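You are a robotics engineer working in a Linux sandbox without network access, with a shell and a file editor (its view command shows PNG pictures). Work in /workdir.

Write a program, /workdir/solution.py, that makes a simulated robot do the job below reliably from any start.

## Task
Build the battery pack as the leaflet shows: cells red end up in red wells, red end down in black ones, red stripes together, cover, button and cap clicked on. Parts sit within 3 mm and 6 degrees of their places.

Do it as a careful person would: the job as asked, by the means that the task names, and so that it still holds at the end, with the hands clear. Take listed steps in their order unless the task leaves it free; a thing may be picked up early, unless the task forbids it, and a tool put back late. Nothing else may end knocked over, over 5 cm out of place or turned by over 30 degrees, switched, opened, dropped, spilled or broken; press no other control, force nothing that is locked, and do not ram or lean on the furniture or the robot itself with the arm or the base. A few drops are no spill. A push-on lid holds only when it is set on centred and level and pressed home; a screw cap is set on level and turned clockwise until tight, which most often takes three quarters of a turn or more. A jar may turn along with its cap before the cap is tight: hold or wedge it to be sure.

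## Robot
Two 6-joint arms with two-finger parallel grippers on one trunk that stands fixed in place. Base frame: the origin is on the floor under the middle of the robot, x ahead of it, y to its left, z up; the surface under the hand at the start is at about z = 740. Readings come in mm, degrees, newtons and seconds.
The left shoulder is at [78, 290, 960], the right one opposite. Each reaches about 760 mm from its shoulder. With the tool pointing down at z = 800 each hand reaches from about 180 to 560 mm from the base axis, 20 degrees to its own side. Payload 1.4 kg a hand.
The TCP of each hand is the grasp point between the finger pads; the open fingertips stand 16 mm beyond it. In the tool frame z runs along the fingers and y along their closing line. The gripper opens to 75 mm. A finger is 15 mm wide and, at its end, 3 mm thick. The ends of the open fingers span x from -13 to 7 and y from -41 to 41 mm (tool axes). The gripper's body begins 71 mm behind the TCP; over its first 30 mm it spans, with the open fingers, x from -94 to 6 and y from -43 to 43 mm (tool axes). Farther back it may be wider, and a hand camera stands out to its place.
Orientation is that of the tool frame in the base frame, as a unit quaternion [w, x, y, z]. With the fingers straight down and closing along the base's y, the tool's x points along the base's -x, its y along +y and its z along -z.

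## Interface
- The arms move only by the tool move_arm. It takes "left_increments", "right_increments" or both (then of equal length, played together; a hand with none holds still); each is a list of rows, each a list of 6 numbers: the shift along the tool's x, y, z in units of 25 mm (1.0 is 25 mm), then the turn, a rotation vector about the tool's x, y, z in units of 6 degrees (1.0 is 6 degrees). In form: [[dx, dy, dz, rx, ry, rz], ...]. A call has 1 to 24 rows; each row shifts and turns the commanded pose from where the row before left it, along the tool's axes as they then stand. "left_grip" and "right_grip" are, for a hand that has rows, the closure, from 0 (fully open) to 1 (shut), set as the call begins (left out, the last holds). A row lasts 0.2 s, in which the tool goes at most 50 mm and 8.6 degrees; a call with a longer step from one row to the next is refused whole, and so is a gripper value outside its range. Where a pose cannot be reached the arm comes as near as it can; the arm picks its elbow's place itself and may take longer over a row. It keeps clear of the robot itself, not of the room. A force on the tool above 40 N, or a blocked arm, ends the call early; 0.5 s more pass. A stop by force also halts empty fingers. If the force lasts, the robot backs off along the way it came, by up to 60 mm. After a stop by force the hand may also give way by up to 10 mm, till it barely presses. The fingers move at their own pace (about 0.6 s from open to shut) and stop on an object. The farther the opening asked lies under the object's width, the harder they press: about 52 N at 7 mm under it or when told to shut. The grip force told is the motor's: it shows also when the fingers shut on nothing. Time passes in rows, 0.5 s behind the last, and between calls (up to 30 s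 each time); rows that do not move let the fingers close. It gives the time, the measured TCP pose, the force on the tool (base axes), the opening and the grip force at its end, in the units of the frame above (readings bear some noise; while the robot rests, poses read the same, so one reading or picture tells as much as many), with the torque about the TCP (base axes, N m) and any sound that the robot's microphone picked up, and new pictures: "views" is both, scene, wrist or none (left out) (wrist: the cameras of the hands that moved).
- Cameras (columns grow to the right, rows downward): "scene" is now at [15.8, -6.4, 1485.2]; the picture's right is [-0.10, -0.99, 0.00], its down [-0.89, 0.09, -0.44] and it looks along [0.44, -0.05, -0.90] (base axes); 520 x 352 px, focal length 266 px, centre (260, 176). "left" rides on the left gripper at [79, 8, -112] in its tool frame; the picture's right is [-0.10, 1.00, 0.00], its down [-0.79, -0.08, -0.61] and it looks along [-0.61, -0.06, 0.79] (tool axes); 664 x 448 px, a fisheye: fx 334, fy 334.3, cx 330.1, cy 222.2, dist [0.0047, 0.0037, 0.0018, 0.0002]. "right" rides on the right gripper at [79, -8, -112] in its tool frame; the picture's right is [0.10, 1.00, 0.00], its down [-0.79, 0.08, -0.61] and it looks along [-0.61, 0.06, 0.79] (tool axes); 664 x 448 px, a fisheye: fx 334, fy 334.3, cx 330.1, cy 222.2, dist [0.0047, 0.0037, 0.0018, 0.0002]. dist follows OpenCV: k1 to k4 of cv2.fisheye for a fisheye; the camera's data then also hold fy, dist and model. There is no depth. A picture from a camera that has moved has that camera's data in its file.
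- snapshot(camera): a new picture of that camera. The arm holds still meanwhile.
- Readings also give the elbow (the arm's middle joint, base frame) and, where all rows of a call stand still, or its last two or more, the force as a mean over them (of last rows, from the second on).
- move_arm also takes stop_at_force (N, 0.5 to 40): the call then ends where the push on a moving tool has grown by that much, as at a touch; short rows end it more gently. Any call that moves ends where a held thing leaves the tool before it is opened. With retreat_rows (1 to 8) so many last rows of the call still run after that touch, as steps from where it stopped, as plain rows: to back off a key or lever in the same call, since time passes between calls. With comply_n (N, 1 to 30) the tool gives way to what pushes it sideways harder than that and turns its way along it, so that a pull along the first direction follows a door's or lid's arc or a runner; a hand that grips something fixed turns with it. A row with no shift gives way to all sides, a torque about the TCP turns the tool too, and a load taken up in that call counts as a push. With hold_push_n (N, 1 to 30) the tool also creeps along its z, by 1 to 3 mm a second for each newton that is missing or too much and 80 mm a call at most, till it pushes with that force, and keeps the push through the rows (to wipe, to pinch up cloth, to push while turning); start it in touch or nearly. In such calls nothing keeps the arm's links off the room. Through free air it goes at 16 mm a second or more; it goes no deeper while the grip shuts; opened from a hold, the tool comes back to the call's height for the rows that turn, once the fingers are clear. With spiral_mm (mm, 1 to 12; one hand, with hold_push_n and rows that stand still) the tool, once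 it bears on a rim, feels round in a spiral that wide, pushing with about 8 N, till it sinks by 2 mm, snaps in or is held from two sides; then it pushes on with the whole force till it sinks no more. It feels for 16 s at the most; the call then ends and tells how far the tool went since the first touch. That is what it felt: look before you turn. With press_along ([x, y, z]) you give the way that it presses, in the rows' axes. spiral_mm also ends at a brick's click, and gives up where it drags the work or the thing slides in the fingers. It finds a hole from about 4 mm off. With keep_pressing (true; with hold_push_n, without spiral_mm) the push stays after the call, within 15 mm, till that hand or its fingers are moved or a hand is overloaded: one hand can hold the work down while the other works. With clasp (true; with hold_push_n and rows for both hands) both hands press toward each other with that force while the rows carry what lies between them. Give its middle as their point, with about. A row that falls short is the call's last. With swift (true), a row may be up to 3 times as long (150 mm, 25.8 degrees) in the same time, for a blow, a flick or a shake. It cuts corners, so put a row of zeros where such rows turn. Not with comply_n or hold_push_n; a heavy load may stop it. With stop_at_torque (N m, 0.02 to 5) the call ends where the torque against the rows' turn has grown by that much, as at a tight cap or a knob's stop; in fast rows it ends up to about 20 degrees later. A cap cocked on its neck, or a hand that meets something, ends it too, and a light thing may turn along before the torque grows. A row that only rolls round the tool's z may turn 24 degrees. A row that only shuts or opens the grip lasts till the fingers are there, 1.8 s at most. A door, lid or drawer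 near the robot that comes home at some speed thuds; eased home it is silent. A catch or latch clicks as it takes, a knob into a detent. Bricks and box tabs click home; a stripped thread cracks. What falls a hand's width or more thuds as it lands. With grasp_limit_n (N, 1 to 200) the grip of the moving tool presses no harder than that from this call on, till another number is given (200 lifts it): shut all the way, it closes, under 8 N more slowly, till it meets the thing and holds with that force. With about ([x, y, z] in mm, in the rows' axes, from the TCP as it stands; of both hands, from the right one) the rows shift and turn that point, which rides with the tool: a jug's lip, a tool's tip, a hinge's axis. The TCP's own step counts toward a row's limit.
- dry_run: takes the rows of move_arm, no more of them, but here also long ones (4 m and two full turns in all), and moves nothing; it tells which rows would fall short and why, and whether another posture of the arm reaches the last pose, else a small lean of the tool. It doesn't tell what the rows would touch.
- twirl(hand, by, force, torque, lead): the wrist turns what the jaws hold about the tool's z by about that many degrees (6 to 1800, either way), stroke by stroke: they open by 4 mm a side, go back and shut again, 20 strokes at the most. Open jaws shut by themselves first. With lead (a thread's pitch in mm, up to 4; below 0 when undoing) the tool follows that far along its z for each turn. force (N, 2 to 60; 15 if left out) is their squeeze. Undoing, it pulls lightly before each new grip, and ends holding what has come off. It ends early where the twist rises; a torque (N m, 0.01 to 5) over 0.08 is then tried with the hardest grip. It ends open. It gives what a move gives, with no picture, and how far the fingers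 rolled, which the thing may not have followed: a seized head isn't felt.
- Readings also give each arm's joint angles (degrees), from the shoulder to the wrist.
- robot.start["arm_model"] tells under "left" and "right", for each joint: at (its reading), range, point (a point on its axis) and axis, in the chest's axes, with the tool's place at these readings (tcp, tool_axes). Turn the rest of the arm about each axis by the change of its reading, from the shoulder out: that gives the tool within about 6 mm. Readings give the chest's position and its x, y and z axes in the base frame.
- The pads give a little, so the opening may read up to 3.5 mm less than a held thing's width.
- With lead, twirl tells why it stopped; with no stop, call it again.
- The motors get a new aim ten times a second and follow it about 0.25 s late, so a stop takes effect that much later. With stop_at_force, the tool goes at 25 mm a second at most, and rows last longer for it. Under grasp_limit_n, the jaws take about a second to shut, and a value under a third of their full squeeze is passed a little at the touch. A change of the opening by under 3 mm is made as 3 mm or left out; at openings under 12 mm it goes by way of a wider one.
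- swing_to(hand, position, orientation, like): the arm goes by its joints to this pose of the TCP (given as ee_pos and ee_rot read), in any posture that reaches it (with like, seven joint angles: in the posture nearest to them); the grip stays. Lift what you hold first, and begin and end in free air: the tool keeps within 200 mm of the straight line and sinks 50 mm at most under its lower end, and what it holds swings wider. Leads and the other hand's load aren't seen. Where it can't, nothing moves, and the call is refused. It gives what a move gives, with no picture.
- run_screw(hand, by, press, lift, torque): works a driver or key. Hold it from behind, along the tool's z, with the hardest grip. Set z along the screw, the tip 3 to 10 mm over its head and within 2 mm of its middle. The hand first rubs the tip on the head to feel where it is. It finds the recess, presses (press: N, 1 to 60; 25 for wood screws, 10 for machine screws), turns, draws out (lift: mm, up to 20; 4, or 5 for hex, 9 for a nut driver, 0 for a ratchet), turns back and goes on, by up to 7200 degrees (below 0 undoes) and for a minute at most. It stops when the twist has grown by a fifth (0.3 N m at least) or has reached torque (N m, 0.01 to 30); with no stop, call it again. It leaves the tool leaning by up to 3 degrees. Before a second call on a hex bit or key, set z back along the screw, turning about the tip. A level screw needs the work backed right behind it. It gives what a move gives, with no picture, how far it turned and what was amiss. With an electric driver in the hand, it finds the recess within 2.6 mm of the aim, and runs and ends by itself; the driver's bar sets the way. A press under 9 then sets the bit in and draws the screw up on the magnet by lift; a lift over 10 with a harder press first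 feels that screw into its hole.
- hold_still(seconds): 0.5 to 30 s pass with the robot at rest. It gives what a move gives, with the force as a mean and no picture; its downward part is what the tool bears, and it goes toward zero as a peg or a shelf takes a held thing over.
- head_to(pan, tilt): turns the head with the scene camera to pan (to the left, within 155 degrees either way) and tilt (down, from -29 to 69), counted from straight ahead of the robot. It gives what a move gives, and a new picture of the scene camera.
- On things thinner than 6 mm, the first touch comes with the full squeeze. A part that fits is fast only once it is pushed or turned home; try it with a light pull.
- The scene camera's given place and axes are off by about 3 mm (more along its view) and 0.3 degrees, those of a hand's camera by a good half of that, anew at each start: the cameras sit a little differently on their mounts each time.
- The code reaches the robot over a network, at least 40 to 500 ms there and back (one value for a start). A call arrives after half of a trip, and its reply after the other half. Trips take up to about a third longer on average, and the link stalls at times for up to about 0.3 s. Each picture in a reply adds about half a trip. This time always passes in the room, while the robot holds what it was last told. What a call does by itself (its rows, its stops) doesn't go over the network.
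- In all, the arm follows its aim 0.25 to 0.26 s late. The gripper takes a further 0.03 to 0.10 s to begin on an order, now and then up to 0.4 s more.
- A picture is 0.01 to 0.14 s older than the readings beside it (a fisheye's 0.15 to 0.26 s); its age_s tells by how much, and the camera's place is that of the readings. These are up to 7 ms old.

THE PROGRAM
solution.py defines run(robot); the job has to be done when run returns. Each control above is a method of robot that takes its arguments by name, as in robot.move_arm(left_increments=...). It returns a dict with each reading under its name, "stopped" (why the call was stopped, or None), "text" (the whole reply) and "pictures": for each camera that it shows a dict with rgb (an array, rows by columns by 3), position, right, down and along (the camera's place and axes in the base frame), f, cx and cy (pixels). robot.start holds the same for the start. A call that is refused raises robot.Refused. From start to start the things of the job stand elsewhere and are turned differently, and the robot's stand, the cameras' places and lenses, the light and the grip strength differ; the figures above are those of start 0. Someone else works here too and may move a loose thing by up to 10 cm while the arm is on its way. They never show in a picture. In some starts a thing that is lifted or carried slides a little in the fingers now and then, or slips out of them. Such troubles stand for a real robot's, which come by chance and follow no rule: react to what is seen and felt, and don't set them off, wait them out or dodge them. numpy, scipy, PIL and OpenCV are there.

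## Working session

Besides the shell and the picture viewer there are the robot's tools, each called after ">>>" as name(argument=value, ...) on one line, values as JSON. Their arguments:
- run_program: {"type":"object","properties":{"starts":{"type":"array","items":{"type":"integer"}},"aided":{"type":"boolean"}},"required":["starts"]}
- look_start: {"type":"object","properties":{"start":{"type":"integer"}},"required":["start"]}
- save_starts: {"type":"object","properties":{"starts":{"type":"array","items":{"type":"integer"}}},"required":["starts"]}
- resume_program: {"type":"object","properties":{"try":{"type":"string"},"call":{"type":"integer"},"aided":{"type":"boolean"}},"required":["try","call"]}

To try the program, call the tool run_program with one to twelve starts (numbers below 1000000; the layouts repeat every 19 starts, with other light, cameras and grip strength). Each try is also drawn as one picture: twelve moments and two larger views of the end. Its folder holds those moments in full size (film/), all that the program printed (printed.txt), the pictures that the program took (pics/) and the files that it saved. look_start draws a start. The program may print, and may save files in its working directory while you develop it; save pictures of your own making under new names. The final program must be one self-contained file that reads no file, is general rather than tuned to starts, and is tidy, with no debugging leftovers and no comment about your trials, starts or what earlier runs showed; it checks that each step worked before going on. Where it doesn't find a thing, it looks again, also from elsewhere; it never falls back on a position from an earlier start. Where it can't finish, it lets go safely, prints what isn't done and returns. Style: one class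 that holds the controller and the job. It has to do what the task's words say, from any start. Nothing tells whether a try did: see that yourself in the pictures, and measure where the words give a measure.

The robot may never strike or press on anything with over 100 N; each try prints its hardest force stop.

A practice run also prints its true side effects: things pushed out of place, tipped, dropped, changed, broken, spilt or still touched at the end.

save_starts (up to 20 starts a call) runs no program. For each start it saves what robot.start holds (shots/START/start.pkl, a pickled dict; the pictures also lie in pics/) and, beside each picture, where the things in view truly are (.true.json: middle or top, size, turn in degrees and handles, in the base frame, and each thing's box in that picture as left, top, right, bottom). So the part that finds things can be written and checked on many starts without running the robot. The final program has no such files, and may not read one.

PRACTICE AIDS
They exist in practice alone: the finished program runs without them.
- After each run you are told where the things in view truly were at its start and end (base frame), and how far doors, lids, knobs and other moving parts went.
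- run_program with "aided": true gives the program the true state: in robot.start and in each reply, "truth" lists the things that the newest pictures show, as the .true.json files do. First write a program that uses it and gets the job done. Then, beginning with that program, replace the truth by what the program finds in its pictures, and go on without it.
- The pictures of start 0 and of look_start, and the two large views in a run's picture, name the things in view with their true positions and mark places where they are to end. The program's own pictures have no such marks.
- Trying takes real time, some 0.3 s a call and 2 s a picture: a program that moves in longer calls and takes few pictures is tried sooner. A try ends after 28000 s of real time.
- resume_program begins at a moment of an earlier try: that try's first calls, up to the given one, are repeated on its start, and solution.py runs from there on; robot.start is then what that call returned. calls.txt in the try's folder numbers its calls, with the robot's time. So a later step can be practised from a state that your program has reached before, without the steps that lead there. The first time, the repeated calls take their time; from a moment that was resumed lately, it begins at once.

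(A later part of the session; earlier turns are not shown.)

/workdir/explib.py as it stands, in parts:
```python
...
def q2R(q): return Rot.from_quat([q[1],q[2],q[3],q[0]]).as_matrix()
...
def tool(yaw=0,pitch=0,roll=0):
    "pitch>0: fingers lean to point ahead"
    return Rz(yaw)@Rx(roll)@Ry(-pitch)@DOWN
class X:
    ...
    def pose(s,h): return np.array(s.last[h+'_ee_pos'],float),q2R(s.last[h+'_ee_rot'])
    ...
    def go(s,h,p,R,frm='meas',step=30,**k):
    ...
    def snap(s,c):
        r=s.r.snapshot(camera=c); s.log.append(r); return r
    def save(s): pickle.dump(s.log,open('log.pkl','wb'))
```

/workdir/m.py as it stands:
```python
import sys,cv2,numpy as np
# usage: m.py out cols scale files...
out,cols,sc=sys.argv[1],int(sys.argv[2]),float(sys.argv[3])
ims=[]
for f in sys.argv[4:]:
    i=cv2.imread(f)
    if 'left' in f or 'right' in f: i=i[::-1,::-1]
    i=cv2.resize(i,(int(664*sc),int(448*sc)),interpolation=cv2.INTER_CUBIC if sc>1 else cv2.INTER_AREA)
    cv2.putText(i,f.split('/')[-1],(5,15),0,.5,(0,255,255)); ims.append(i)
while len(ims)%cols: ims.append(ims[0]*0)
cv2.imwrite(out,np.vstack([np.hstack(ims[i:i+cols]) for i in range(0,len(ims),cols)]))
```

View /workdir/v/a.png

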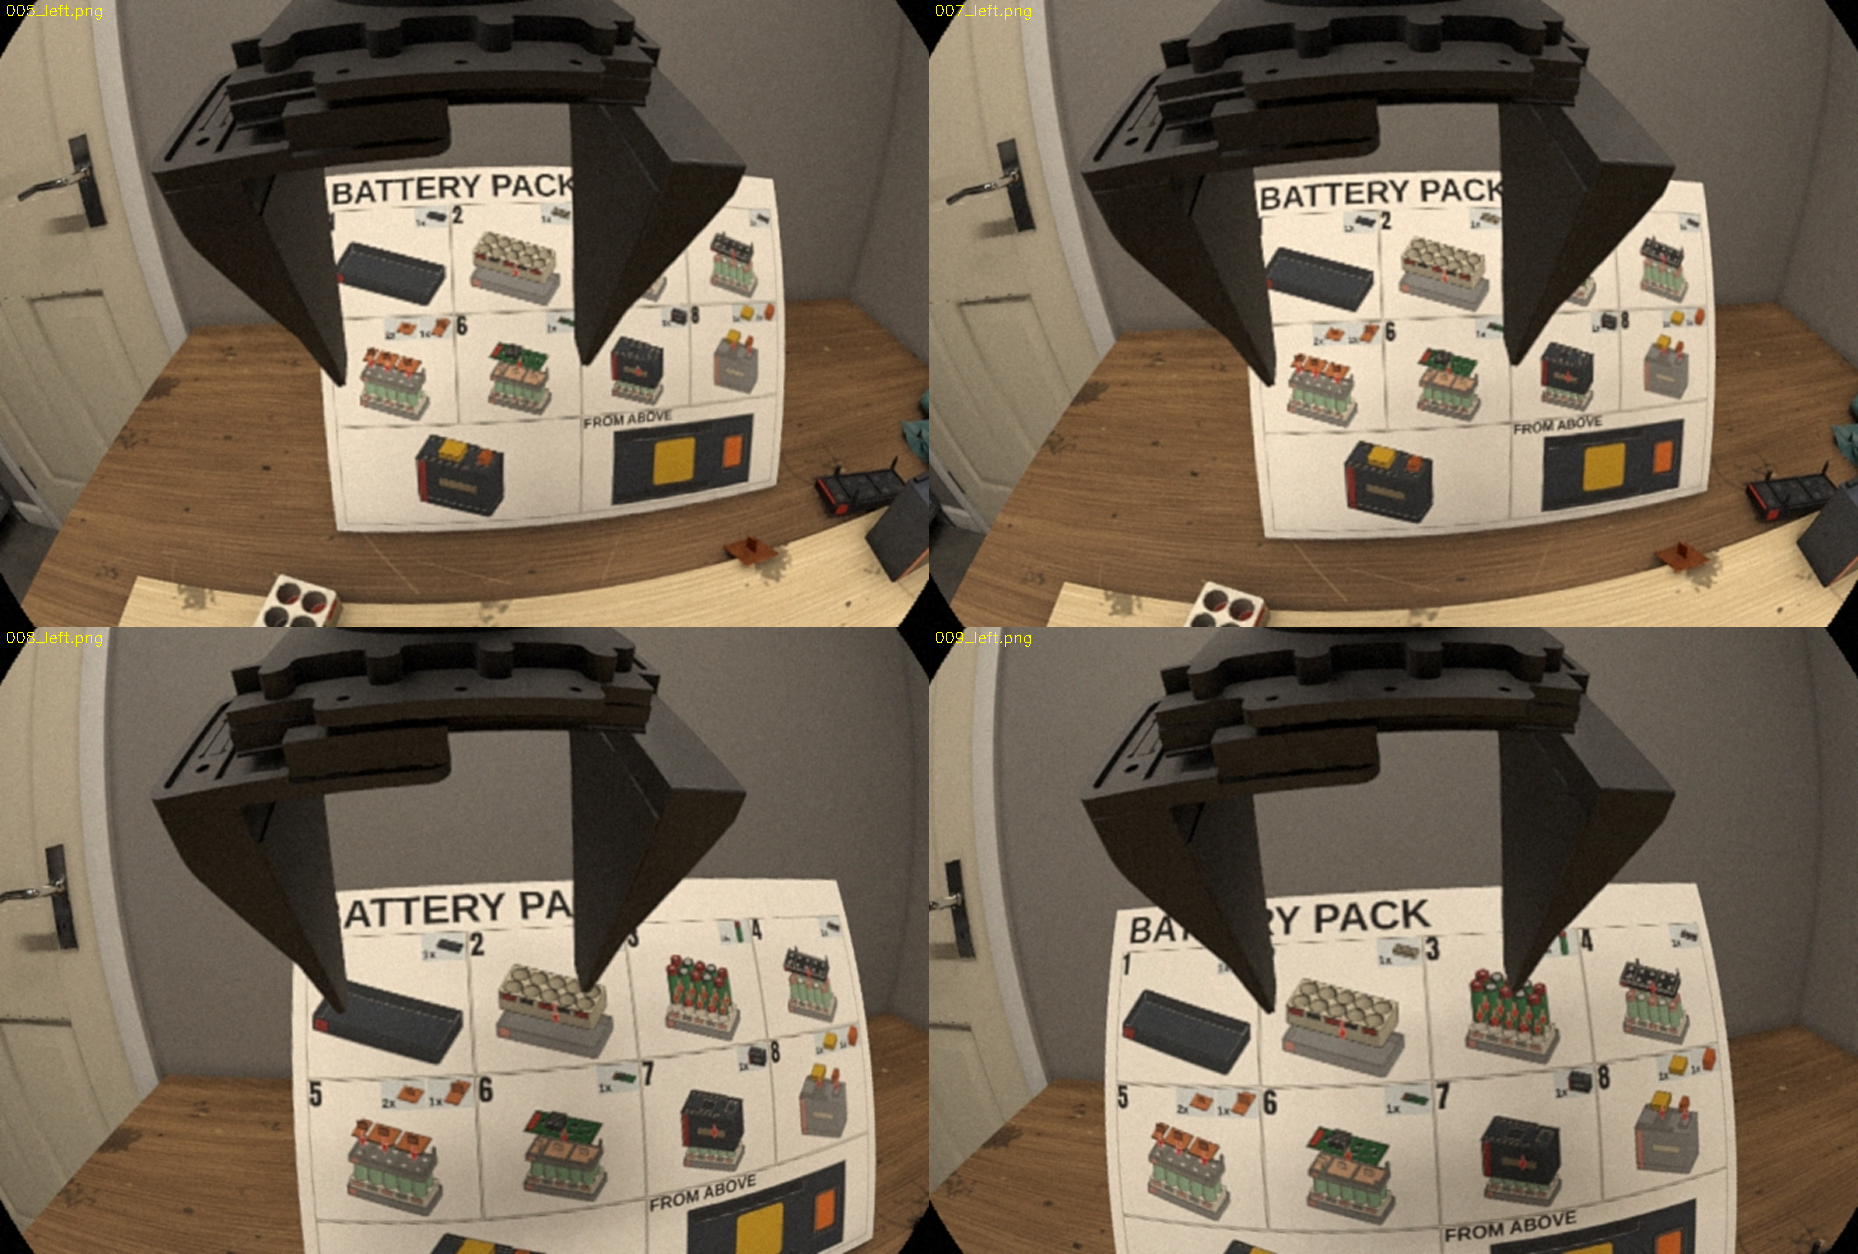

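```bash
cd /workdir; P=runs/003_start10/pics; python3 m.py v/a.png 2 1.4 $P/016_left.png $P/020_left.png $P/024_right.png $P/026_right.png; python3 - <<'E'
import cv2,numpy as np
P='runs/003_start10/pics/'
a=cv2.imread(P+'013_left.png')[::-1,::-1]; b=cv2.imread(P+'014_left.png')[::-1,::-1]
cv2.imwrite('v/b.png',np.vstack([cv2.resize(i[60:300,80:620],None,fx=2.6,fy=2.6,interpolation=cv2.INTER_CUBIC) for i in (a,b)]))
E
```

```text
(no output)
```

View /workdir/v/a.png

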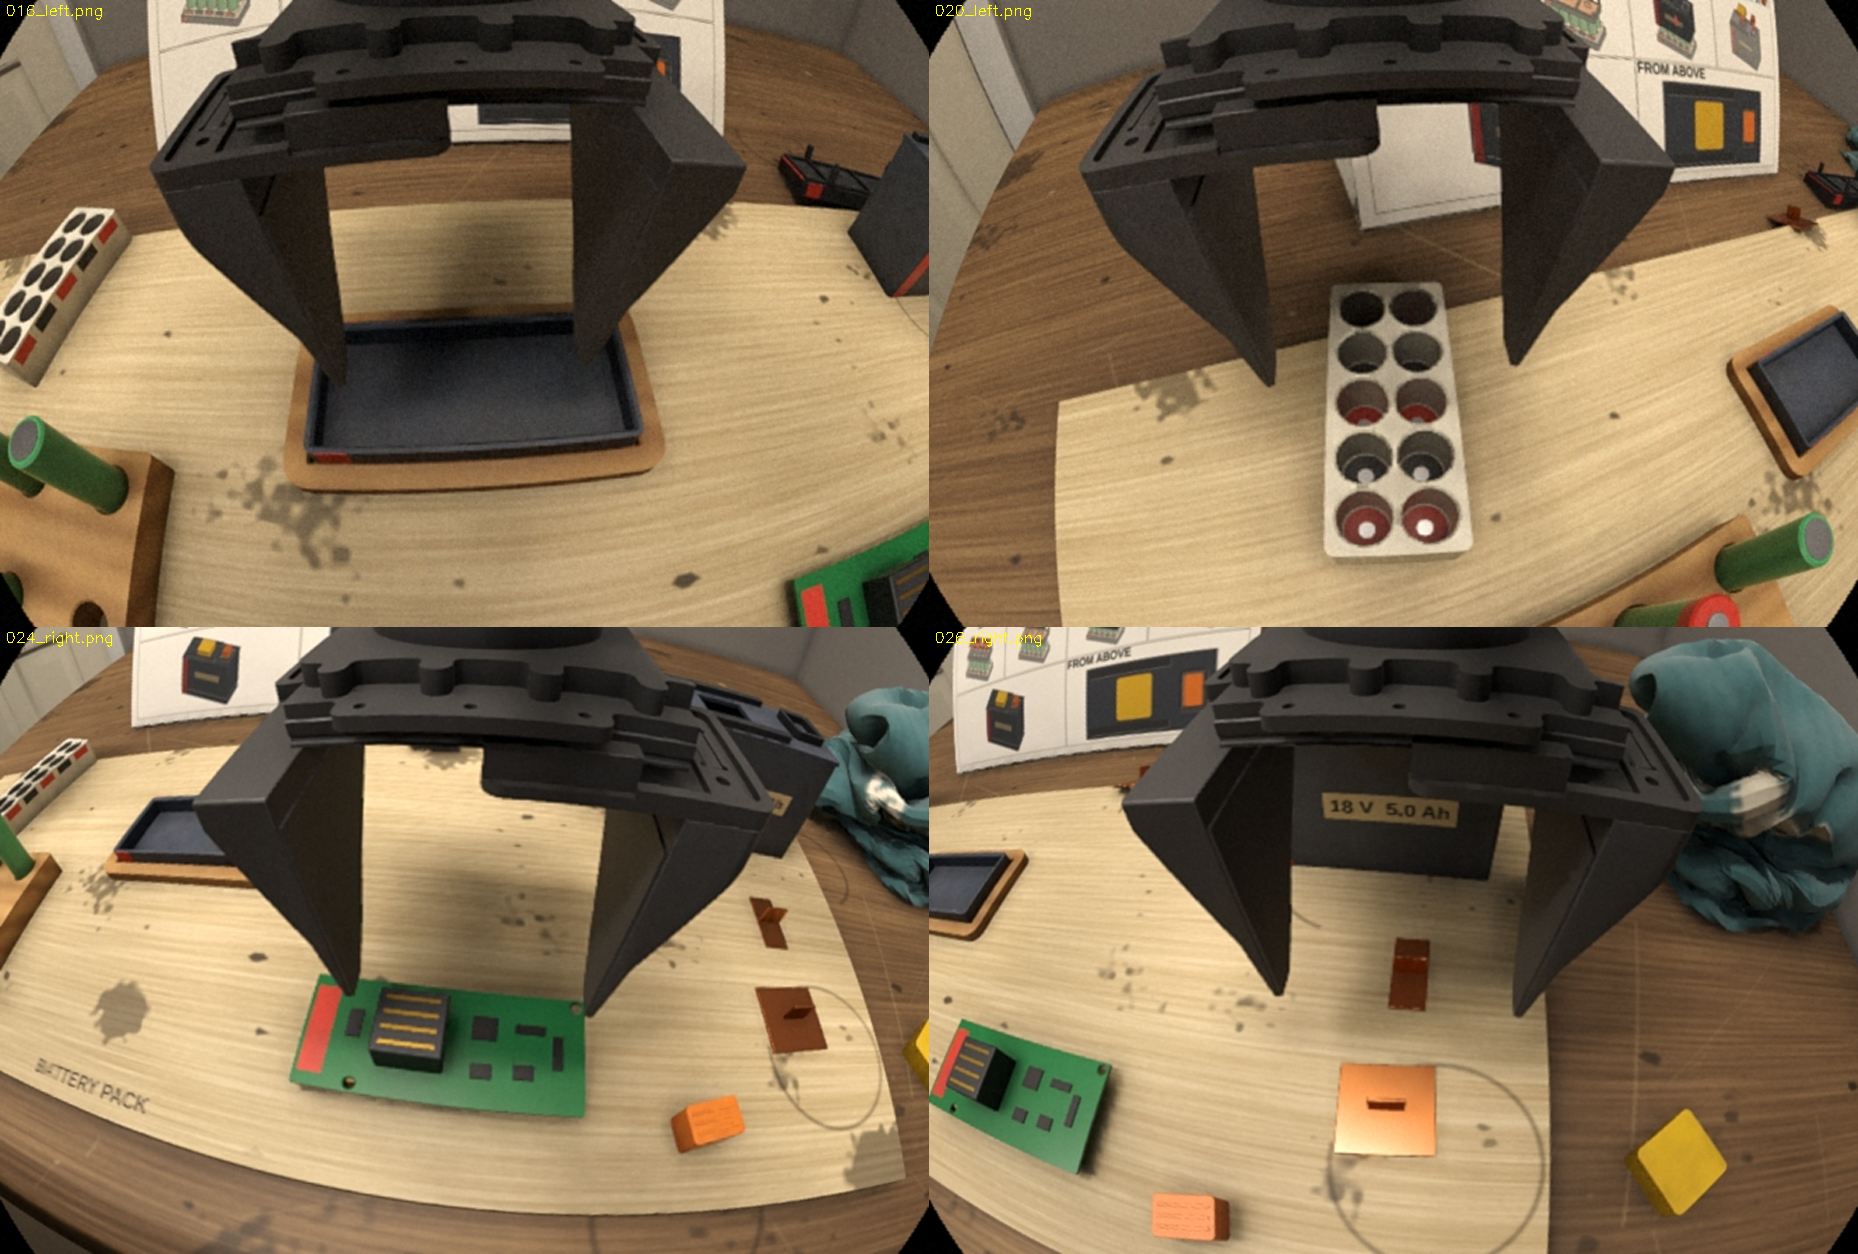

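View /workdir/v/b.png

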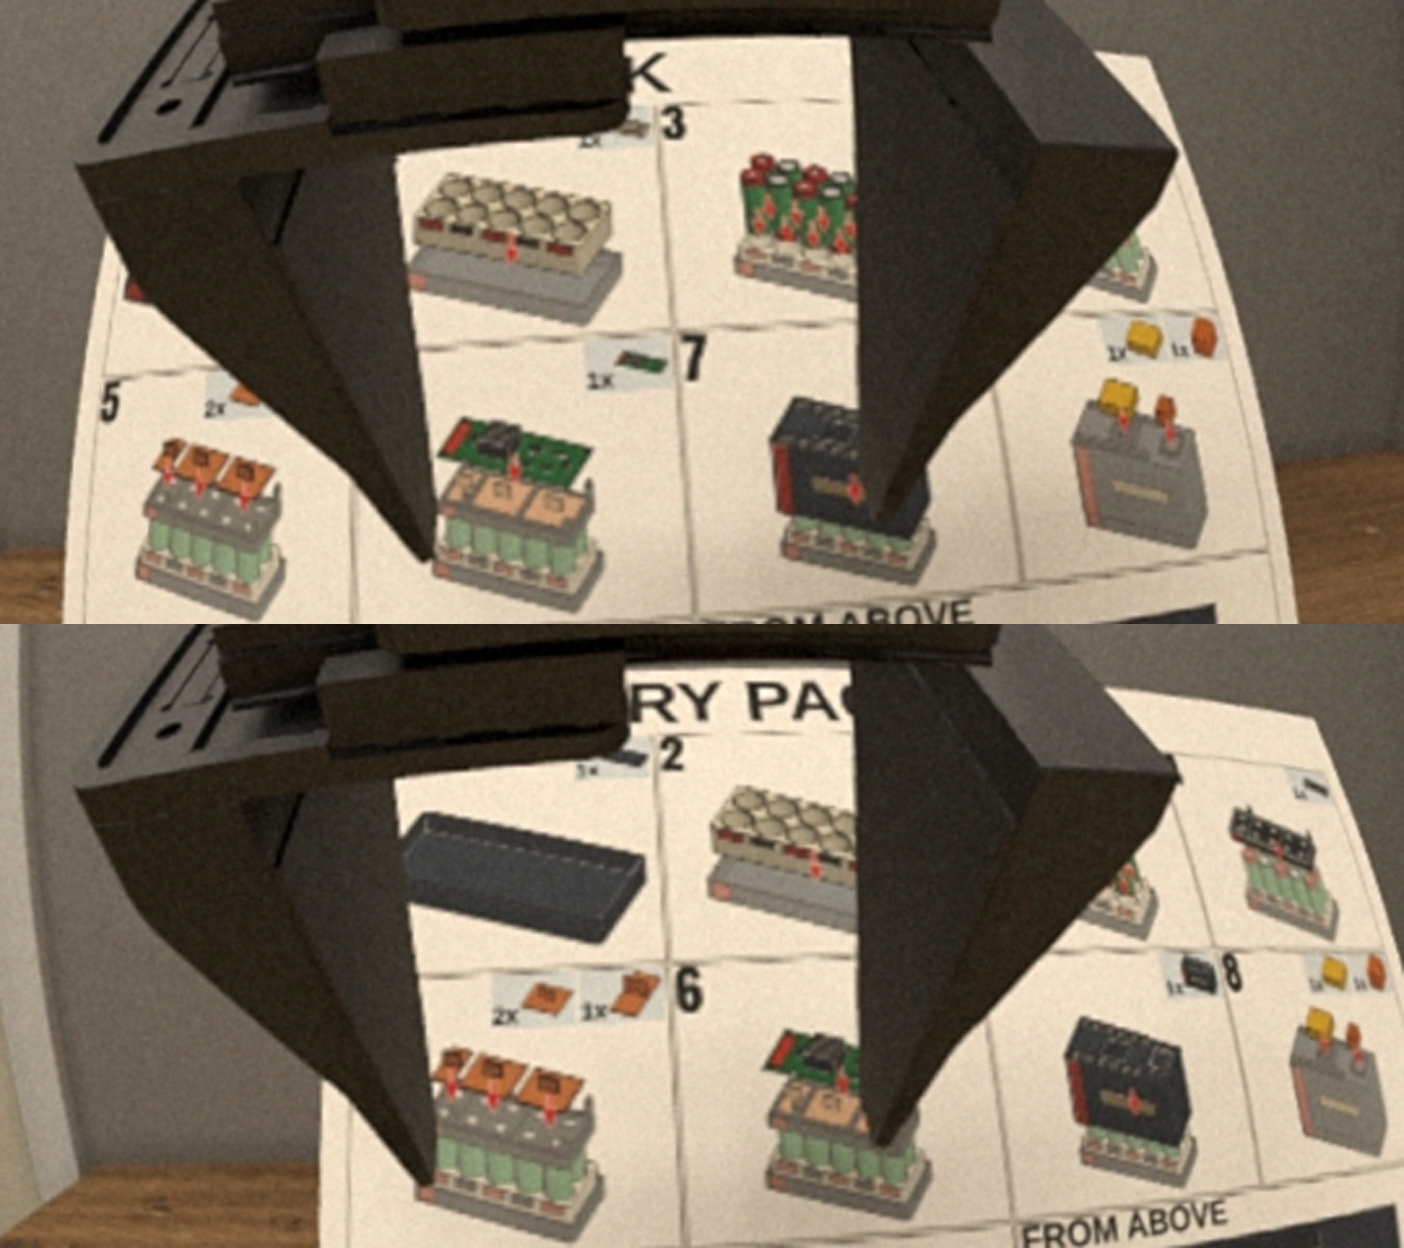

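```bash
cd /workdir; P=runs/003_start10/pics; python3 m.py v/a.png 3 1 $P/027_right.png $P/030_right.png $P/032_right.png; python3 - <<'E'
import pickle
L=pickle.load(open('/workdir/runs/003_start10/log.pkl','rb'))
names=set()
for r in L:
    for t in r.get('truth') or []: names.add(t['name'])
print(names)
for r in L[-8:]:
    print([ (t['name'],t['centre'],t['size'],t['yaw'],t['tilt']) for t in r.get('truth') or [] if t['name']!='lithium cell'])
E
```

```text
{'cell cradle', 'circuit board', 'lithium cell', 'narrow bus bar', 'contact carrier', 'wide bus bar'}
[('cell cradle', [450.0, 338.0, 764.0], [112.0, 48.0, 25.0], -15.0, 0), ('contact carrier', [530.0, -202.0, 761.0], [112.0, 48.0, 30.0], -102.0, 11), ('narrow bus bar', [362.0, -245.0, 759.0], [16.0, 36.0, 13.0], -89.0, 0), ('wide bus bar', [300.0, -242.0, 759.0], [37.0, 36.0, 13.0], 95.0, 0), ('wide bus bar', [509.0, -34.0, 755.0], [37.0, 36.0, 13.0], -177.0, 29), ('circuit board', [271.0, -71.0, 770.0], [112.0, 49.0, 18.0], -90.0, 0)]
[('cell cradle', [450.0, 338.0, 764.0], [112.0, 48.0, 25.0], -15.0, 0), ('contact carrier', [530.0, -202.0, 761.0], [112.0, 48.0, 30.0], -102.0, 11), ('narrow bus bar', [362.0, -245.0, 759.0], [16.0, 36.0, 13.0], -89.0, 0), ('wide bus bar', [300.0, -242.0, 759.0], [37.0, 36.0, 13.0], 95.0, 0), ('wide bus bar', [509.0, -34.0, 755.0], [37.0, 36.0, 13.0], -177.0, 29), ('circuit board', [271.0, -71.0, 770.0], [112.0, 49.0, 18.0], -90.0, 0)]
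[('cell cradle', [450.0, 338.0, 764.0], [112.0, 48.0, 25.0], -15.0, 0), ('contact carrier', [530.0, -202.0, 761.0], [112.0, 48.0, 30.0], -102.0, 11), ('narrow bus bar', [362.0, -245.0, 759.0], [16.0, 36.0, 13.0], -89.0, 0), ('wide bus bar', [300.0, -242.0, 759.0], [37.0, 36.0, 13.0], 95.0, 0), ('wide bus bar', [509.0, -34.0, 755.0], [37.0, 36.0, 13.0], -177.0, 29), ('circuit board', [271.0, -71.0, 770.0], [112.0, 49.0, 18.0], -90.0, 0)]
[('cell cradle', [450.0, 338.0, 764.0], [112.0, 48.0, 25.0], -15.0, 0), ('contact carrier', [530.0, -202.0, 761.0], [112.0, 48.0, 30.0], -102.0, 11), ('narrow bus bar', [362.0, -245.0, 759.0], [16.0, 36.0, 13.0], -89.0, 0), ('wide bus bar', [300.0, -242.0, 759.0], [37.0, 36.0, 13.0], 95.0, 0), ('wide bus bar', [509.0, -34.0, 755.0], [37.0, 36.0, 13.0], -177.0, 29), ('circuit board', [271.0, -71.0, 770.0], [112.0, 49.0, 18.0], -90.0, 0)]
[('cell cradle', [450.0, 338.0, 764.0], [112.0, 48.0, 25.0], -15.0, 0), ('contact carrier', [530.0, -202.0, 761.0], [112.0, 48.0, 30.0], -102.0, 11), ('narrow bus bar', [362.0, -245.0, 759.0], [16.0, 36.0, 13.0], -89.0, 0), ('wide bus bar', [300.0, -242.0, 759.0], [37.0, 36.0, 13.0], 95.0, 0), ('wide bus bar', [509.0, -34.0, 755.0], [37.0, 36.0, 13.0], -177.0, 29), ('circuit board', [271.0, -71.0, 770.0], [112.0, 49.0, 18.0], -90.0, 0)]
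[('cell cradle', [450.0, 338.0, 764.0], [112.0, 48.0, 25.0], -15.0, 0), ('contact carrier', [530.0, -202.0, 761.0], [112.0, 48.0, 30.0], -102.0, 11), ('narrow bus bar', [362.0, -245.0, 759.0], [16.0, 36.0, 13.0], -89.0, 0), ('wide bus bar', [300.0, -242.0, 759.0], [37.0, 36.0, 13.0], 95.0, 0), ('wide bus bar', [509.0, -34.0, 755.0], [37.0, 36.0, 13.0], -177.0, 29), ('circuit board', [271.0, -71.0, 770.0], [112.0, 49.0, 18.0], -90.0, 0)]
[('cell cradle', [450.0, 338.0, 764.0], [112.0, 48.0, 25.0], -15.0, 0), ('contact carrier', [530.0, -202.0, 761.0], [112.0, 48.0, 30.0], -102.0, 11), ('narrow bus bar', [362.0, -245.0, 759.0], [16.0, 36.0, 13.0], -89.0, 0), ('wide bus bar', [300.0, -242.0, 759.0], [37.0, 36.0, 13.0], 95.0, 0), ('wide bus bar', [509.0, -34.0, 755.0], [37.0, 36.0, 13.0], -177.0, 29), ('circuit board', [271.0, -71.0, 770.0], [112.0, 49.0, 18.0], -90.0, 0)]
[('cell cradle', [450.0, 338.0, 764.0], [112.0, 48.0, 25.0], -15.0, 0), ('contact carrier', [530.0, -202.0, 761.0], [112.0, 48.0, 30.0], -102.0, 11), ('narrow bus bar', [362.0, -245.0, 759.0], [16.0, 36.0, 13.0], -89.0, 0), ('wide bus bar', [300.0, -242.0, 759.0], [37.0, 36.0, 13.0], 95.0, 0), ('wide bus bar', [509.0, -34.0, 755.0], [37.0, 36.0, 13.0], -177.0, 29), ('circuit board', [271.0, -71.0, 770.0], [112.0, 49.0, 18.0], -90.0, 0)]
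```

View /workdir/v/a.png

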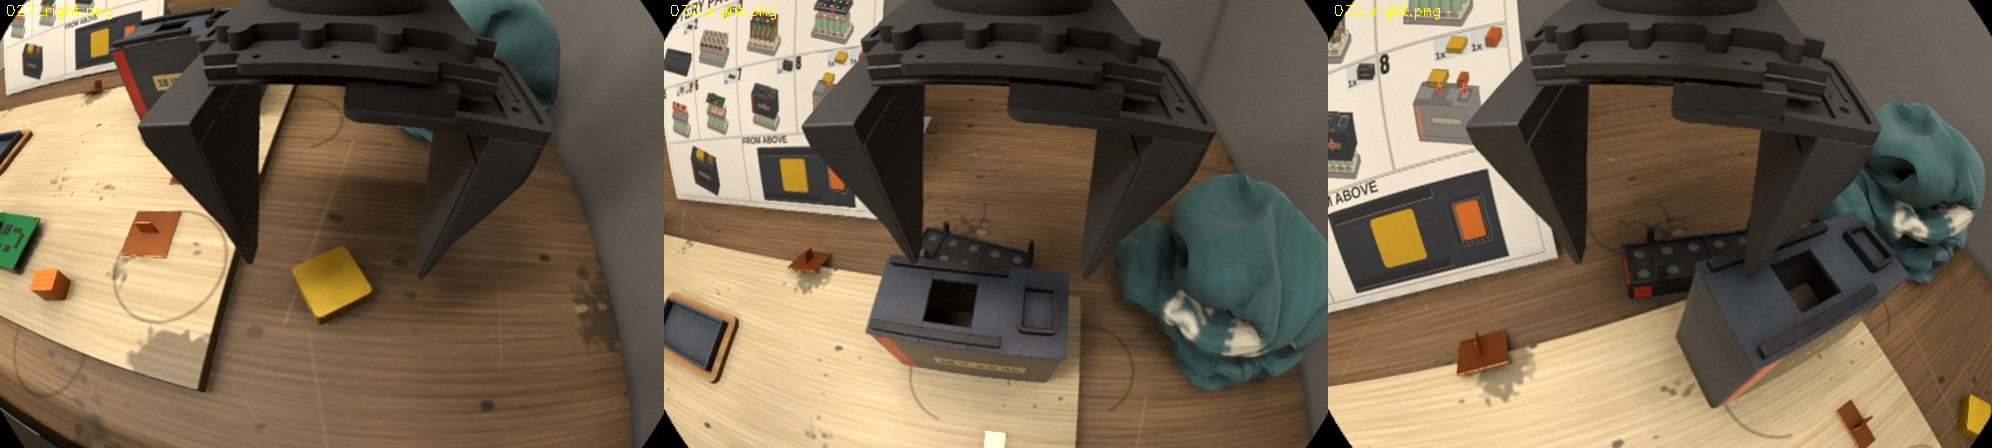

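```bash
cd /workdir
cat > kin.py <<'E'
import numpy as np
from scipy.spatial.transform import Rotation as Rot
LIM=np.array([[-148,173],[-88,118],[2,175],[-88,88],[2,178],[-118,118]],float)
def rot(ax,a):
    c,s=np.cos(np.radians(a)),np.sin(np.radians(a))
    return np.array({'x':[[1,0,0],[0,c,-s],[0,s,c]],'y':[[c,0,s],[0,1,0],[-s,0,c]],'z':[[c,-s,0],[s,c,0],[0,0,1]]}[ax],float)
def fk(h,q,P=(60,300,960,20,264,245,60,74,166,44.6),frames=False):
    s=1 if h=='left' else -1
    F=[]
    p=np.array([P[0],s*P[1],P[2]],float);F.append((p,np.array([0,0,-s*1.])))
    R=rot('z',-s*q[0]);p=p+R@[P[3],0,0];F.append((p,R[:,1]))
    R=R@rot('y',q[1]);p=p+R@[0,0,P[4]];F.append((p,R[:,1]))
    R=R@rot('y',q[2]);p=p+R@[-P[6],0,P[5]];F.append((p,R[:,1]))
    R=R@rot('y',q[3]);p=p+R@[0,0,P[7]];F.append((p,-s*R[:,0]))
    R=R@rot('x',-s*(q[4]-90));F.append((p,-s*R[:,2]))
    R=R@rot('z',-s*q[5]);p=p+R@[P[9],0,P[8]]
    return (p,R,F) if frames else (p,R)
def ik(h,p,R):
    s=1 if h=='left' else -1
    w=np.asarray(p)-R@[44.6,0,166]-[60,s*300,960]
    a=np.degrees(np.arctan2(w[1],w[0]));M=rot('z',-a)@R
    t=np.degrees(np.arctan2(M[0,2],M[2,2]))%360;b=-np.degrees(np.arcsin(np.clip(M[1,2],-1,1)));c=np.degrees(np.arctan2(M[1,0],M[1,1]))
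    r=np.hypot(w[0],w[1])-20-74*np.sin(np.radians(t));z=w[2]-74*np.cos(np.radians(t))
    L=np.hypot(245,60);k=(r*r+z*z-264**2-L*L)/(2*264*L)
    if abs(k)>1: return None
    e=np.arccos(k);q2=np.degrees(np.arctan2(r,z)-np.arctan2(L*np.sin(e),264+L*k));q3=np.degrees(e+np.arctan2(60,245))
    return np.array([-s*a,q2,q3,t-q2-q3,90-s*b,-s*c])
def margin(h,p,R):
    q=ik(h,p,R)
    if q is None: return -99
    return min(np.minimum(q-LIM[:,0],LIM[:,1]-q).min(),q[2]-25)
E
python3 - <<'E'
import pickle,numpy as np
from kin import *
from explib import q2R
from scipy.optimize import least_squares
L=pickle.load(open('/workdir/runs/003_start10/log.pkl','rb'))
L+=[pickle.load(open(f'shots/{s}/start.pkl','rb')) for s in range(19)]
D=[(h,np.delete(r[h+'_joint angles'],2),np.array(r[h+'_ee_pos']),q2R(r[h+'_ee_rot'])) for r in L if 'clock' in r for h in('left','right')]
for h,q,p,R in D[:44:3]:
    a,b=fk(h,q); print(h,(a-p).round(1),np.degrees(Rot.from_matrix(b@R.T).as_rotvec()).round(2),(ik(h,p,R)-q).round(1))
f=lambda P:np.concatenate([fk(h,q,P)[0]-p for h,q,p,R in D])
P0=np.array((60,300,960,20,264,245,60,74,166,44.6))
s=least_squares(lambda P:np.r_[f(P),(P-P0)*.1],P0);print(s.x.round(2),np.std(f(s.x)))
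print([r.keys() for r in L if 'clock' not in r])
E
```

```text
left [-0.7  0.4  0.1] [ 0.06 -0.08  0.  ] [ 0.   0.2 -0.3  0.1 -0.1  0. ]
right [-0.3 -0.2  0.5] [ 0.   -0.11 -0.01] [ 0.1  0.1 -0.  -0.   0.   0.1]
left [-0.6  0.2 -0. ] [ 0.02  0.04 -0.03] [-0.   0.1 -0.2  0.   0.   0. ]
right [-0.4 -0.1  0.5] [ 0.   -0.11  0.  ] [ 0.1  0.2 -0.1 -0.   0.   0.1]
left [-0.6  0.1 -0.1] [-0.06  0.01 -0.06] [ 0.   0.1 -0.2  0.1  0.1  0. ]
right [-0.4 -0.3  0.5] [ 0.   -0.11 -0.01] [ 0.1  0.2 -0.1 -0.   0.   0.1]
left [-0.4 -0.2  0.1] [-0.02  0.03  0.  ] [-0.   0.  -0.1 -0.   0.  -0. ]
right [-0.4 -0.2  0.5] [ 0.   -0.11 -0.01] [ 0.1  0.2 -0.1 -0.   0.   0.1]
left [-0.4  0.1  0.3] [ 0.02 -0.08 -0.09] [-0.   0.2 -0.3  0.1 -0.   0.1]
right [-0.4 -0.2  0.5] [ 0.   -0.11 -0.01] [ 0.1  0.2 -0.1 -0.   0.   0.1]
left [-0.5  0.2  0.3] [-0.   -0.11  0.1 ] [ 0.1  0.2 -0.2  0.1  0.  -0. ]
right [-0.5 -0.   0.2] [-0.11  0.02 -0.02] [-0.1  0.1 -0.1 -0.1 -0.1 -0.1]
left [-0.4  0.1  0.4] [-0.   -0.11  0.1 ] [ 0.   0.2 -0.1  0.   0.  -0.1]
right [-0.7  0.2  0.3] [0.08 0.01 0.06] [-0.   0.2 -0.2  0.   0.1  0. ]
left [-0.7  0.   0.1] [-0.01 -0.02  0.1 ] [ 0.   0.2 -0.2  0.   0.  -0.1]
[ 60.03 299.96 960.08  19.84 264.13 245.21  59.62  73.88 166.23  44.05] 0.198031735433695
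[dict_keys(['stopped', 'text', 'taken', 'truth', 'pictures'])]
```

```bash
cd /workdir; sed -i 's/166,44.6)/166,44)/; s/\[44.6,0,166\]/[44,0,166]/' kin.py; cat > top.py <<'E'
import pickle,numpy as np,cv2,sys
def top(p,z=752,x0=150,x1=750,y0=-550,y1=650,s=1.5):
    X,Y=np.meshgrid(np.arange(x1,x0,-1/s),np.arange(y1,y0,-1/s),indexing='ij')
    P=np.stack([X,Y,np.full_like(X,z)],-1)-p['position']
    u=P@p['right']/(P@p['along'])*p['f']+p['cx']-.5;v=P@p['down']/(P@p['along'])*p['f']+p['cy']-.5
    im=cv2.remap(p['rgb'],u.astype('f4'),v.astype('f4'),cv2.INTER_CUBIC)[...,::-1].copy()
    for x in range(200,750,100): cv2.line(im,(0,int((x1-x)*s)),(1800,int((x1-x)*s)),(255,255,0),1); cv2.putText(im,str(x),(0,int((x1-x)*s)),0,.5,(0,255,255))
    for y in range(-500,650,100): cv2.line(im,(int((y1-y)*s),0),(int((y1-y)*s),900),(255,255,0),1); cv2.putText(im,str(y),(int((y1-y)*s),15),0,.5,(0,255,255))
    return im
if __name__=='__main__':
    cv2.imwrite('v/a.png',np.hstack([top(pickle.load(open(f'shots/{s}/start.pkl','rb'))['pictures']['scene'],y0=-500,y1=150,x0=200,x1=700,s=1.1) for s in sys.argv[1:]]))
E
python3 top.py 12 8
```

```text
(no output)
```

View /workdir/v/a.png

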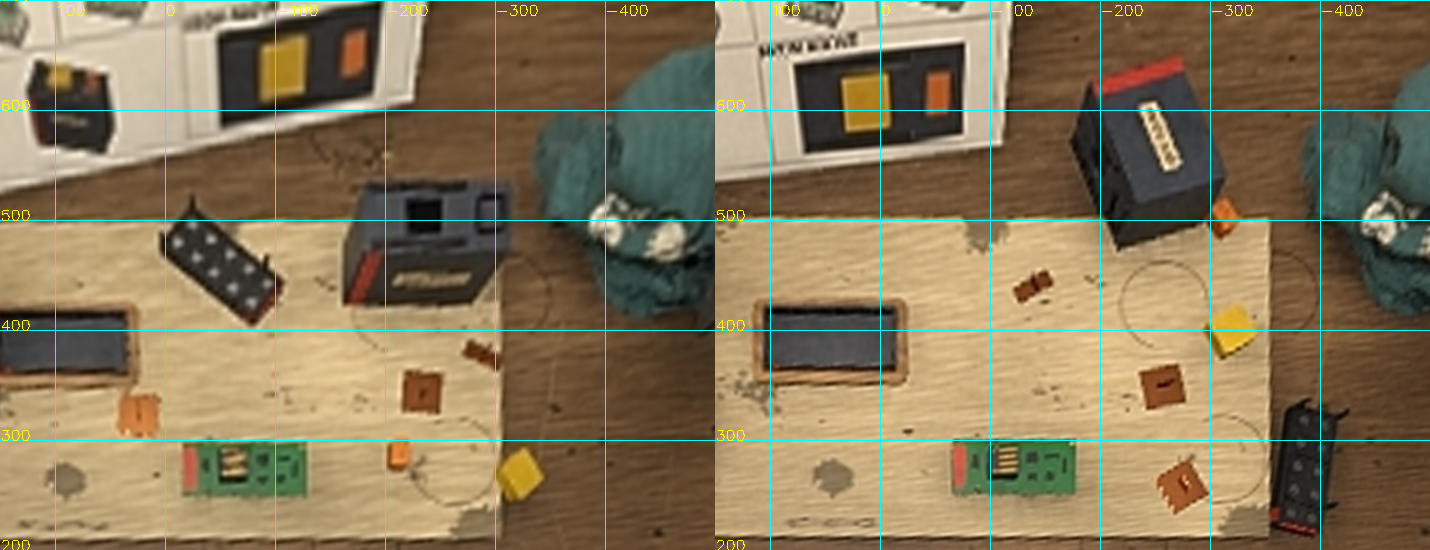

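```bash
cd /workdir; cat kin.py explib.py > solution.py; cat >> solution.py <<'E'
CAM={'left':(np.array([79,8,-112.]),np.array([[-0.10,1.00,0.00],[-0.79,-0.08,-0.61],[-0.61,-0.06,0.79]])),'right':(np.array([79,-8,-112.]),np.array([[0.10,1.00,0.00],[-0.79,0.08,-0.61],[-0.61,0.06,0.79]]))}
HP=np.array([[x,y,z] for z,xs,ys in((16,(-13,7),(-41,41)),(-20,(-35,7),(-52,52)),(-71,(-94,-45,6),(-65,0,65)),(-112,(-90,0,79,105),(-30,30)),(-90,(100,),(-25,25))) for x in xs for y in ys],float)
def clear(p,R,obs):
    P=HP@R.T+p
    if P[:,2].min()<795: return False
    for (x,y,r,z) in obs:
        if ((np.hypot(P[:,0]-x,P[:,1]-y)<r+35)&(P[:,2]<z+22)).any(): return False
    return True
def run(robot):
    x=X(robot); rng=np.random.default_rng(1)
    T=robot.start['truth']
    get=lambda n:[t['centre'] for t in T if t['name']==n]
    pcb=np.array(get('circuit board')[0]); nest=np.array([pcb[0]+111,pcb[1]+160,760])
    if pcb[0]<300: cover=[450,-222,800]; extra=[[268,-322,750],[286,-212,760]]
    else: cover=[535,-250,790]; extra=[[430,-270,760]]
    obs=[(c[0],c[1],10,817) for c in get('lithium cell')]+[(cover[0],cover[1],70,850)]+[(nest[0]+170,y,0,900) for y in range(-200,400,40)]+[(nest[0]+100,nest[1]-560,110,900)]
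    def views(h,target,n,dr=(120,190)):
        out=[];tries=0;target=np.array(target,float)
        while len(out)<n and tries<40000:
            tries+=1
            R=tool(rng.uniform(-180,180),rng.uniform(-30,40),rng.uniform(-25,25))
            a=np.radians(rng.uniform(12,24))
            d=R@(CAM[h][1].T@np.array([rng.uniform(-.1,.1),-np.sin(a),np.cos(a)]))
            p=target-d*rng.uniform(*dr)-R@CAM[h][0]
            if margin(h,p,R)<8 or not clear(p,R,obs) or margin(h,[p[0],p[1],max(p[2],900)],R)<3: continue
            if any(np.degrees(np.arccos(d@o[2]))<18*(1-tries/20000) for o in out): continue
            out.append((p,R,d))
        out.sort(key=lambda o:ik(h,o[0],o[1])[5])
        for p,R,d in out:
            p0,R0=x.pose(h)
            if p0[2]<895: x.go(h,[p0[0],p0[1],900],R0,step=45)
            p0,R0=x.pose(h); q0=ik(h,p0,R0); q1=ik(h,[p[0],p[1],max(p[2],900)],R)
            n=int(np.abs(q1-q0).max()/60)+1
            for i in range(1,n+1):
                a,b=fk(h,q0+(q1-q0)*i/n); a[2]=max(a[2],900); x.go(h,a,b,step=45)
            x.go(h,p,R); x.snap(h)
    def park(h):
        p0,R0=x.pose(h); x.go(h,[p0[0],p0[1],max(p0[2],920)],R0)
        q0=ik(h,*x.pose(h)); q1=ik(h,[250,430 if h=='left' else -430,970],tool())
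        for i in (1,2,3):
            a,b=fk(h,q0+(q1-q0)*i/3); a[2]=max(a[2],920); x.go(h,a,b,step=45)
    x.log.append(robot.start)
    park('right')
    views('left',nest,6); views('left',nest+[-70,245,20],4,(150,260))
    if pcb[0]>300: views('left',get('cell cradle')[0],6)
    park('left'); x.snap('scene')
    views('right',nest,3); views('right',pcb,5); views('right',get('contact carrier')[0],7)
    views('right',cover,8,(150,230))
    for e in extra+get('wide bus bar')[:1]+get('narrow bus bar'): views('right',e,3)
    park('right'); x.snap('scene')
    x.save()
E
```

```text
(no output)
```

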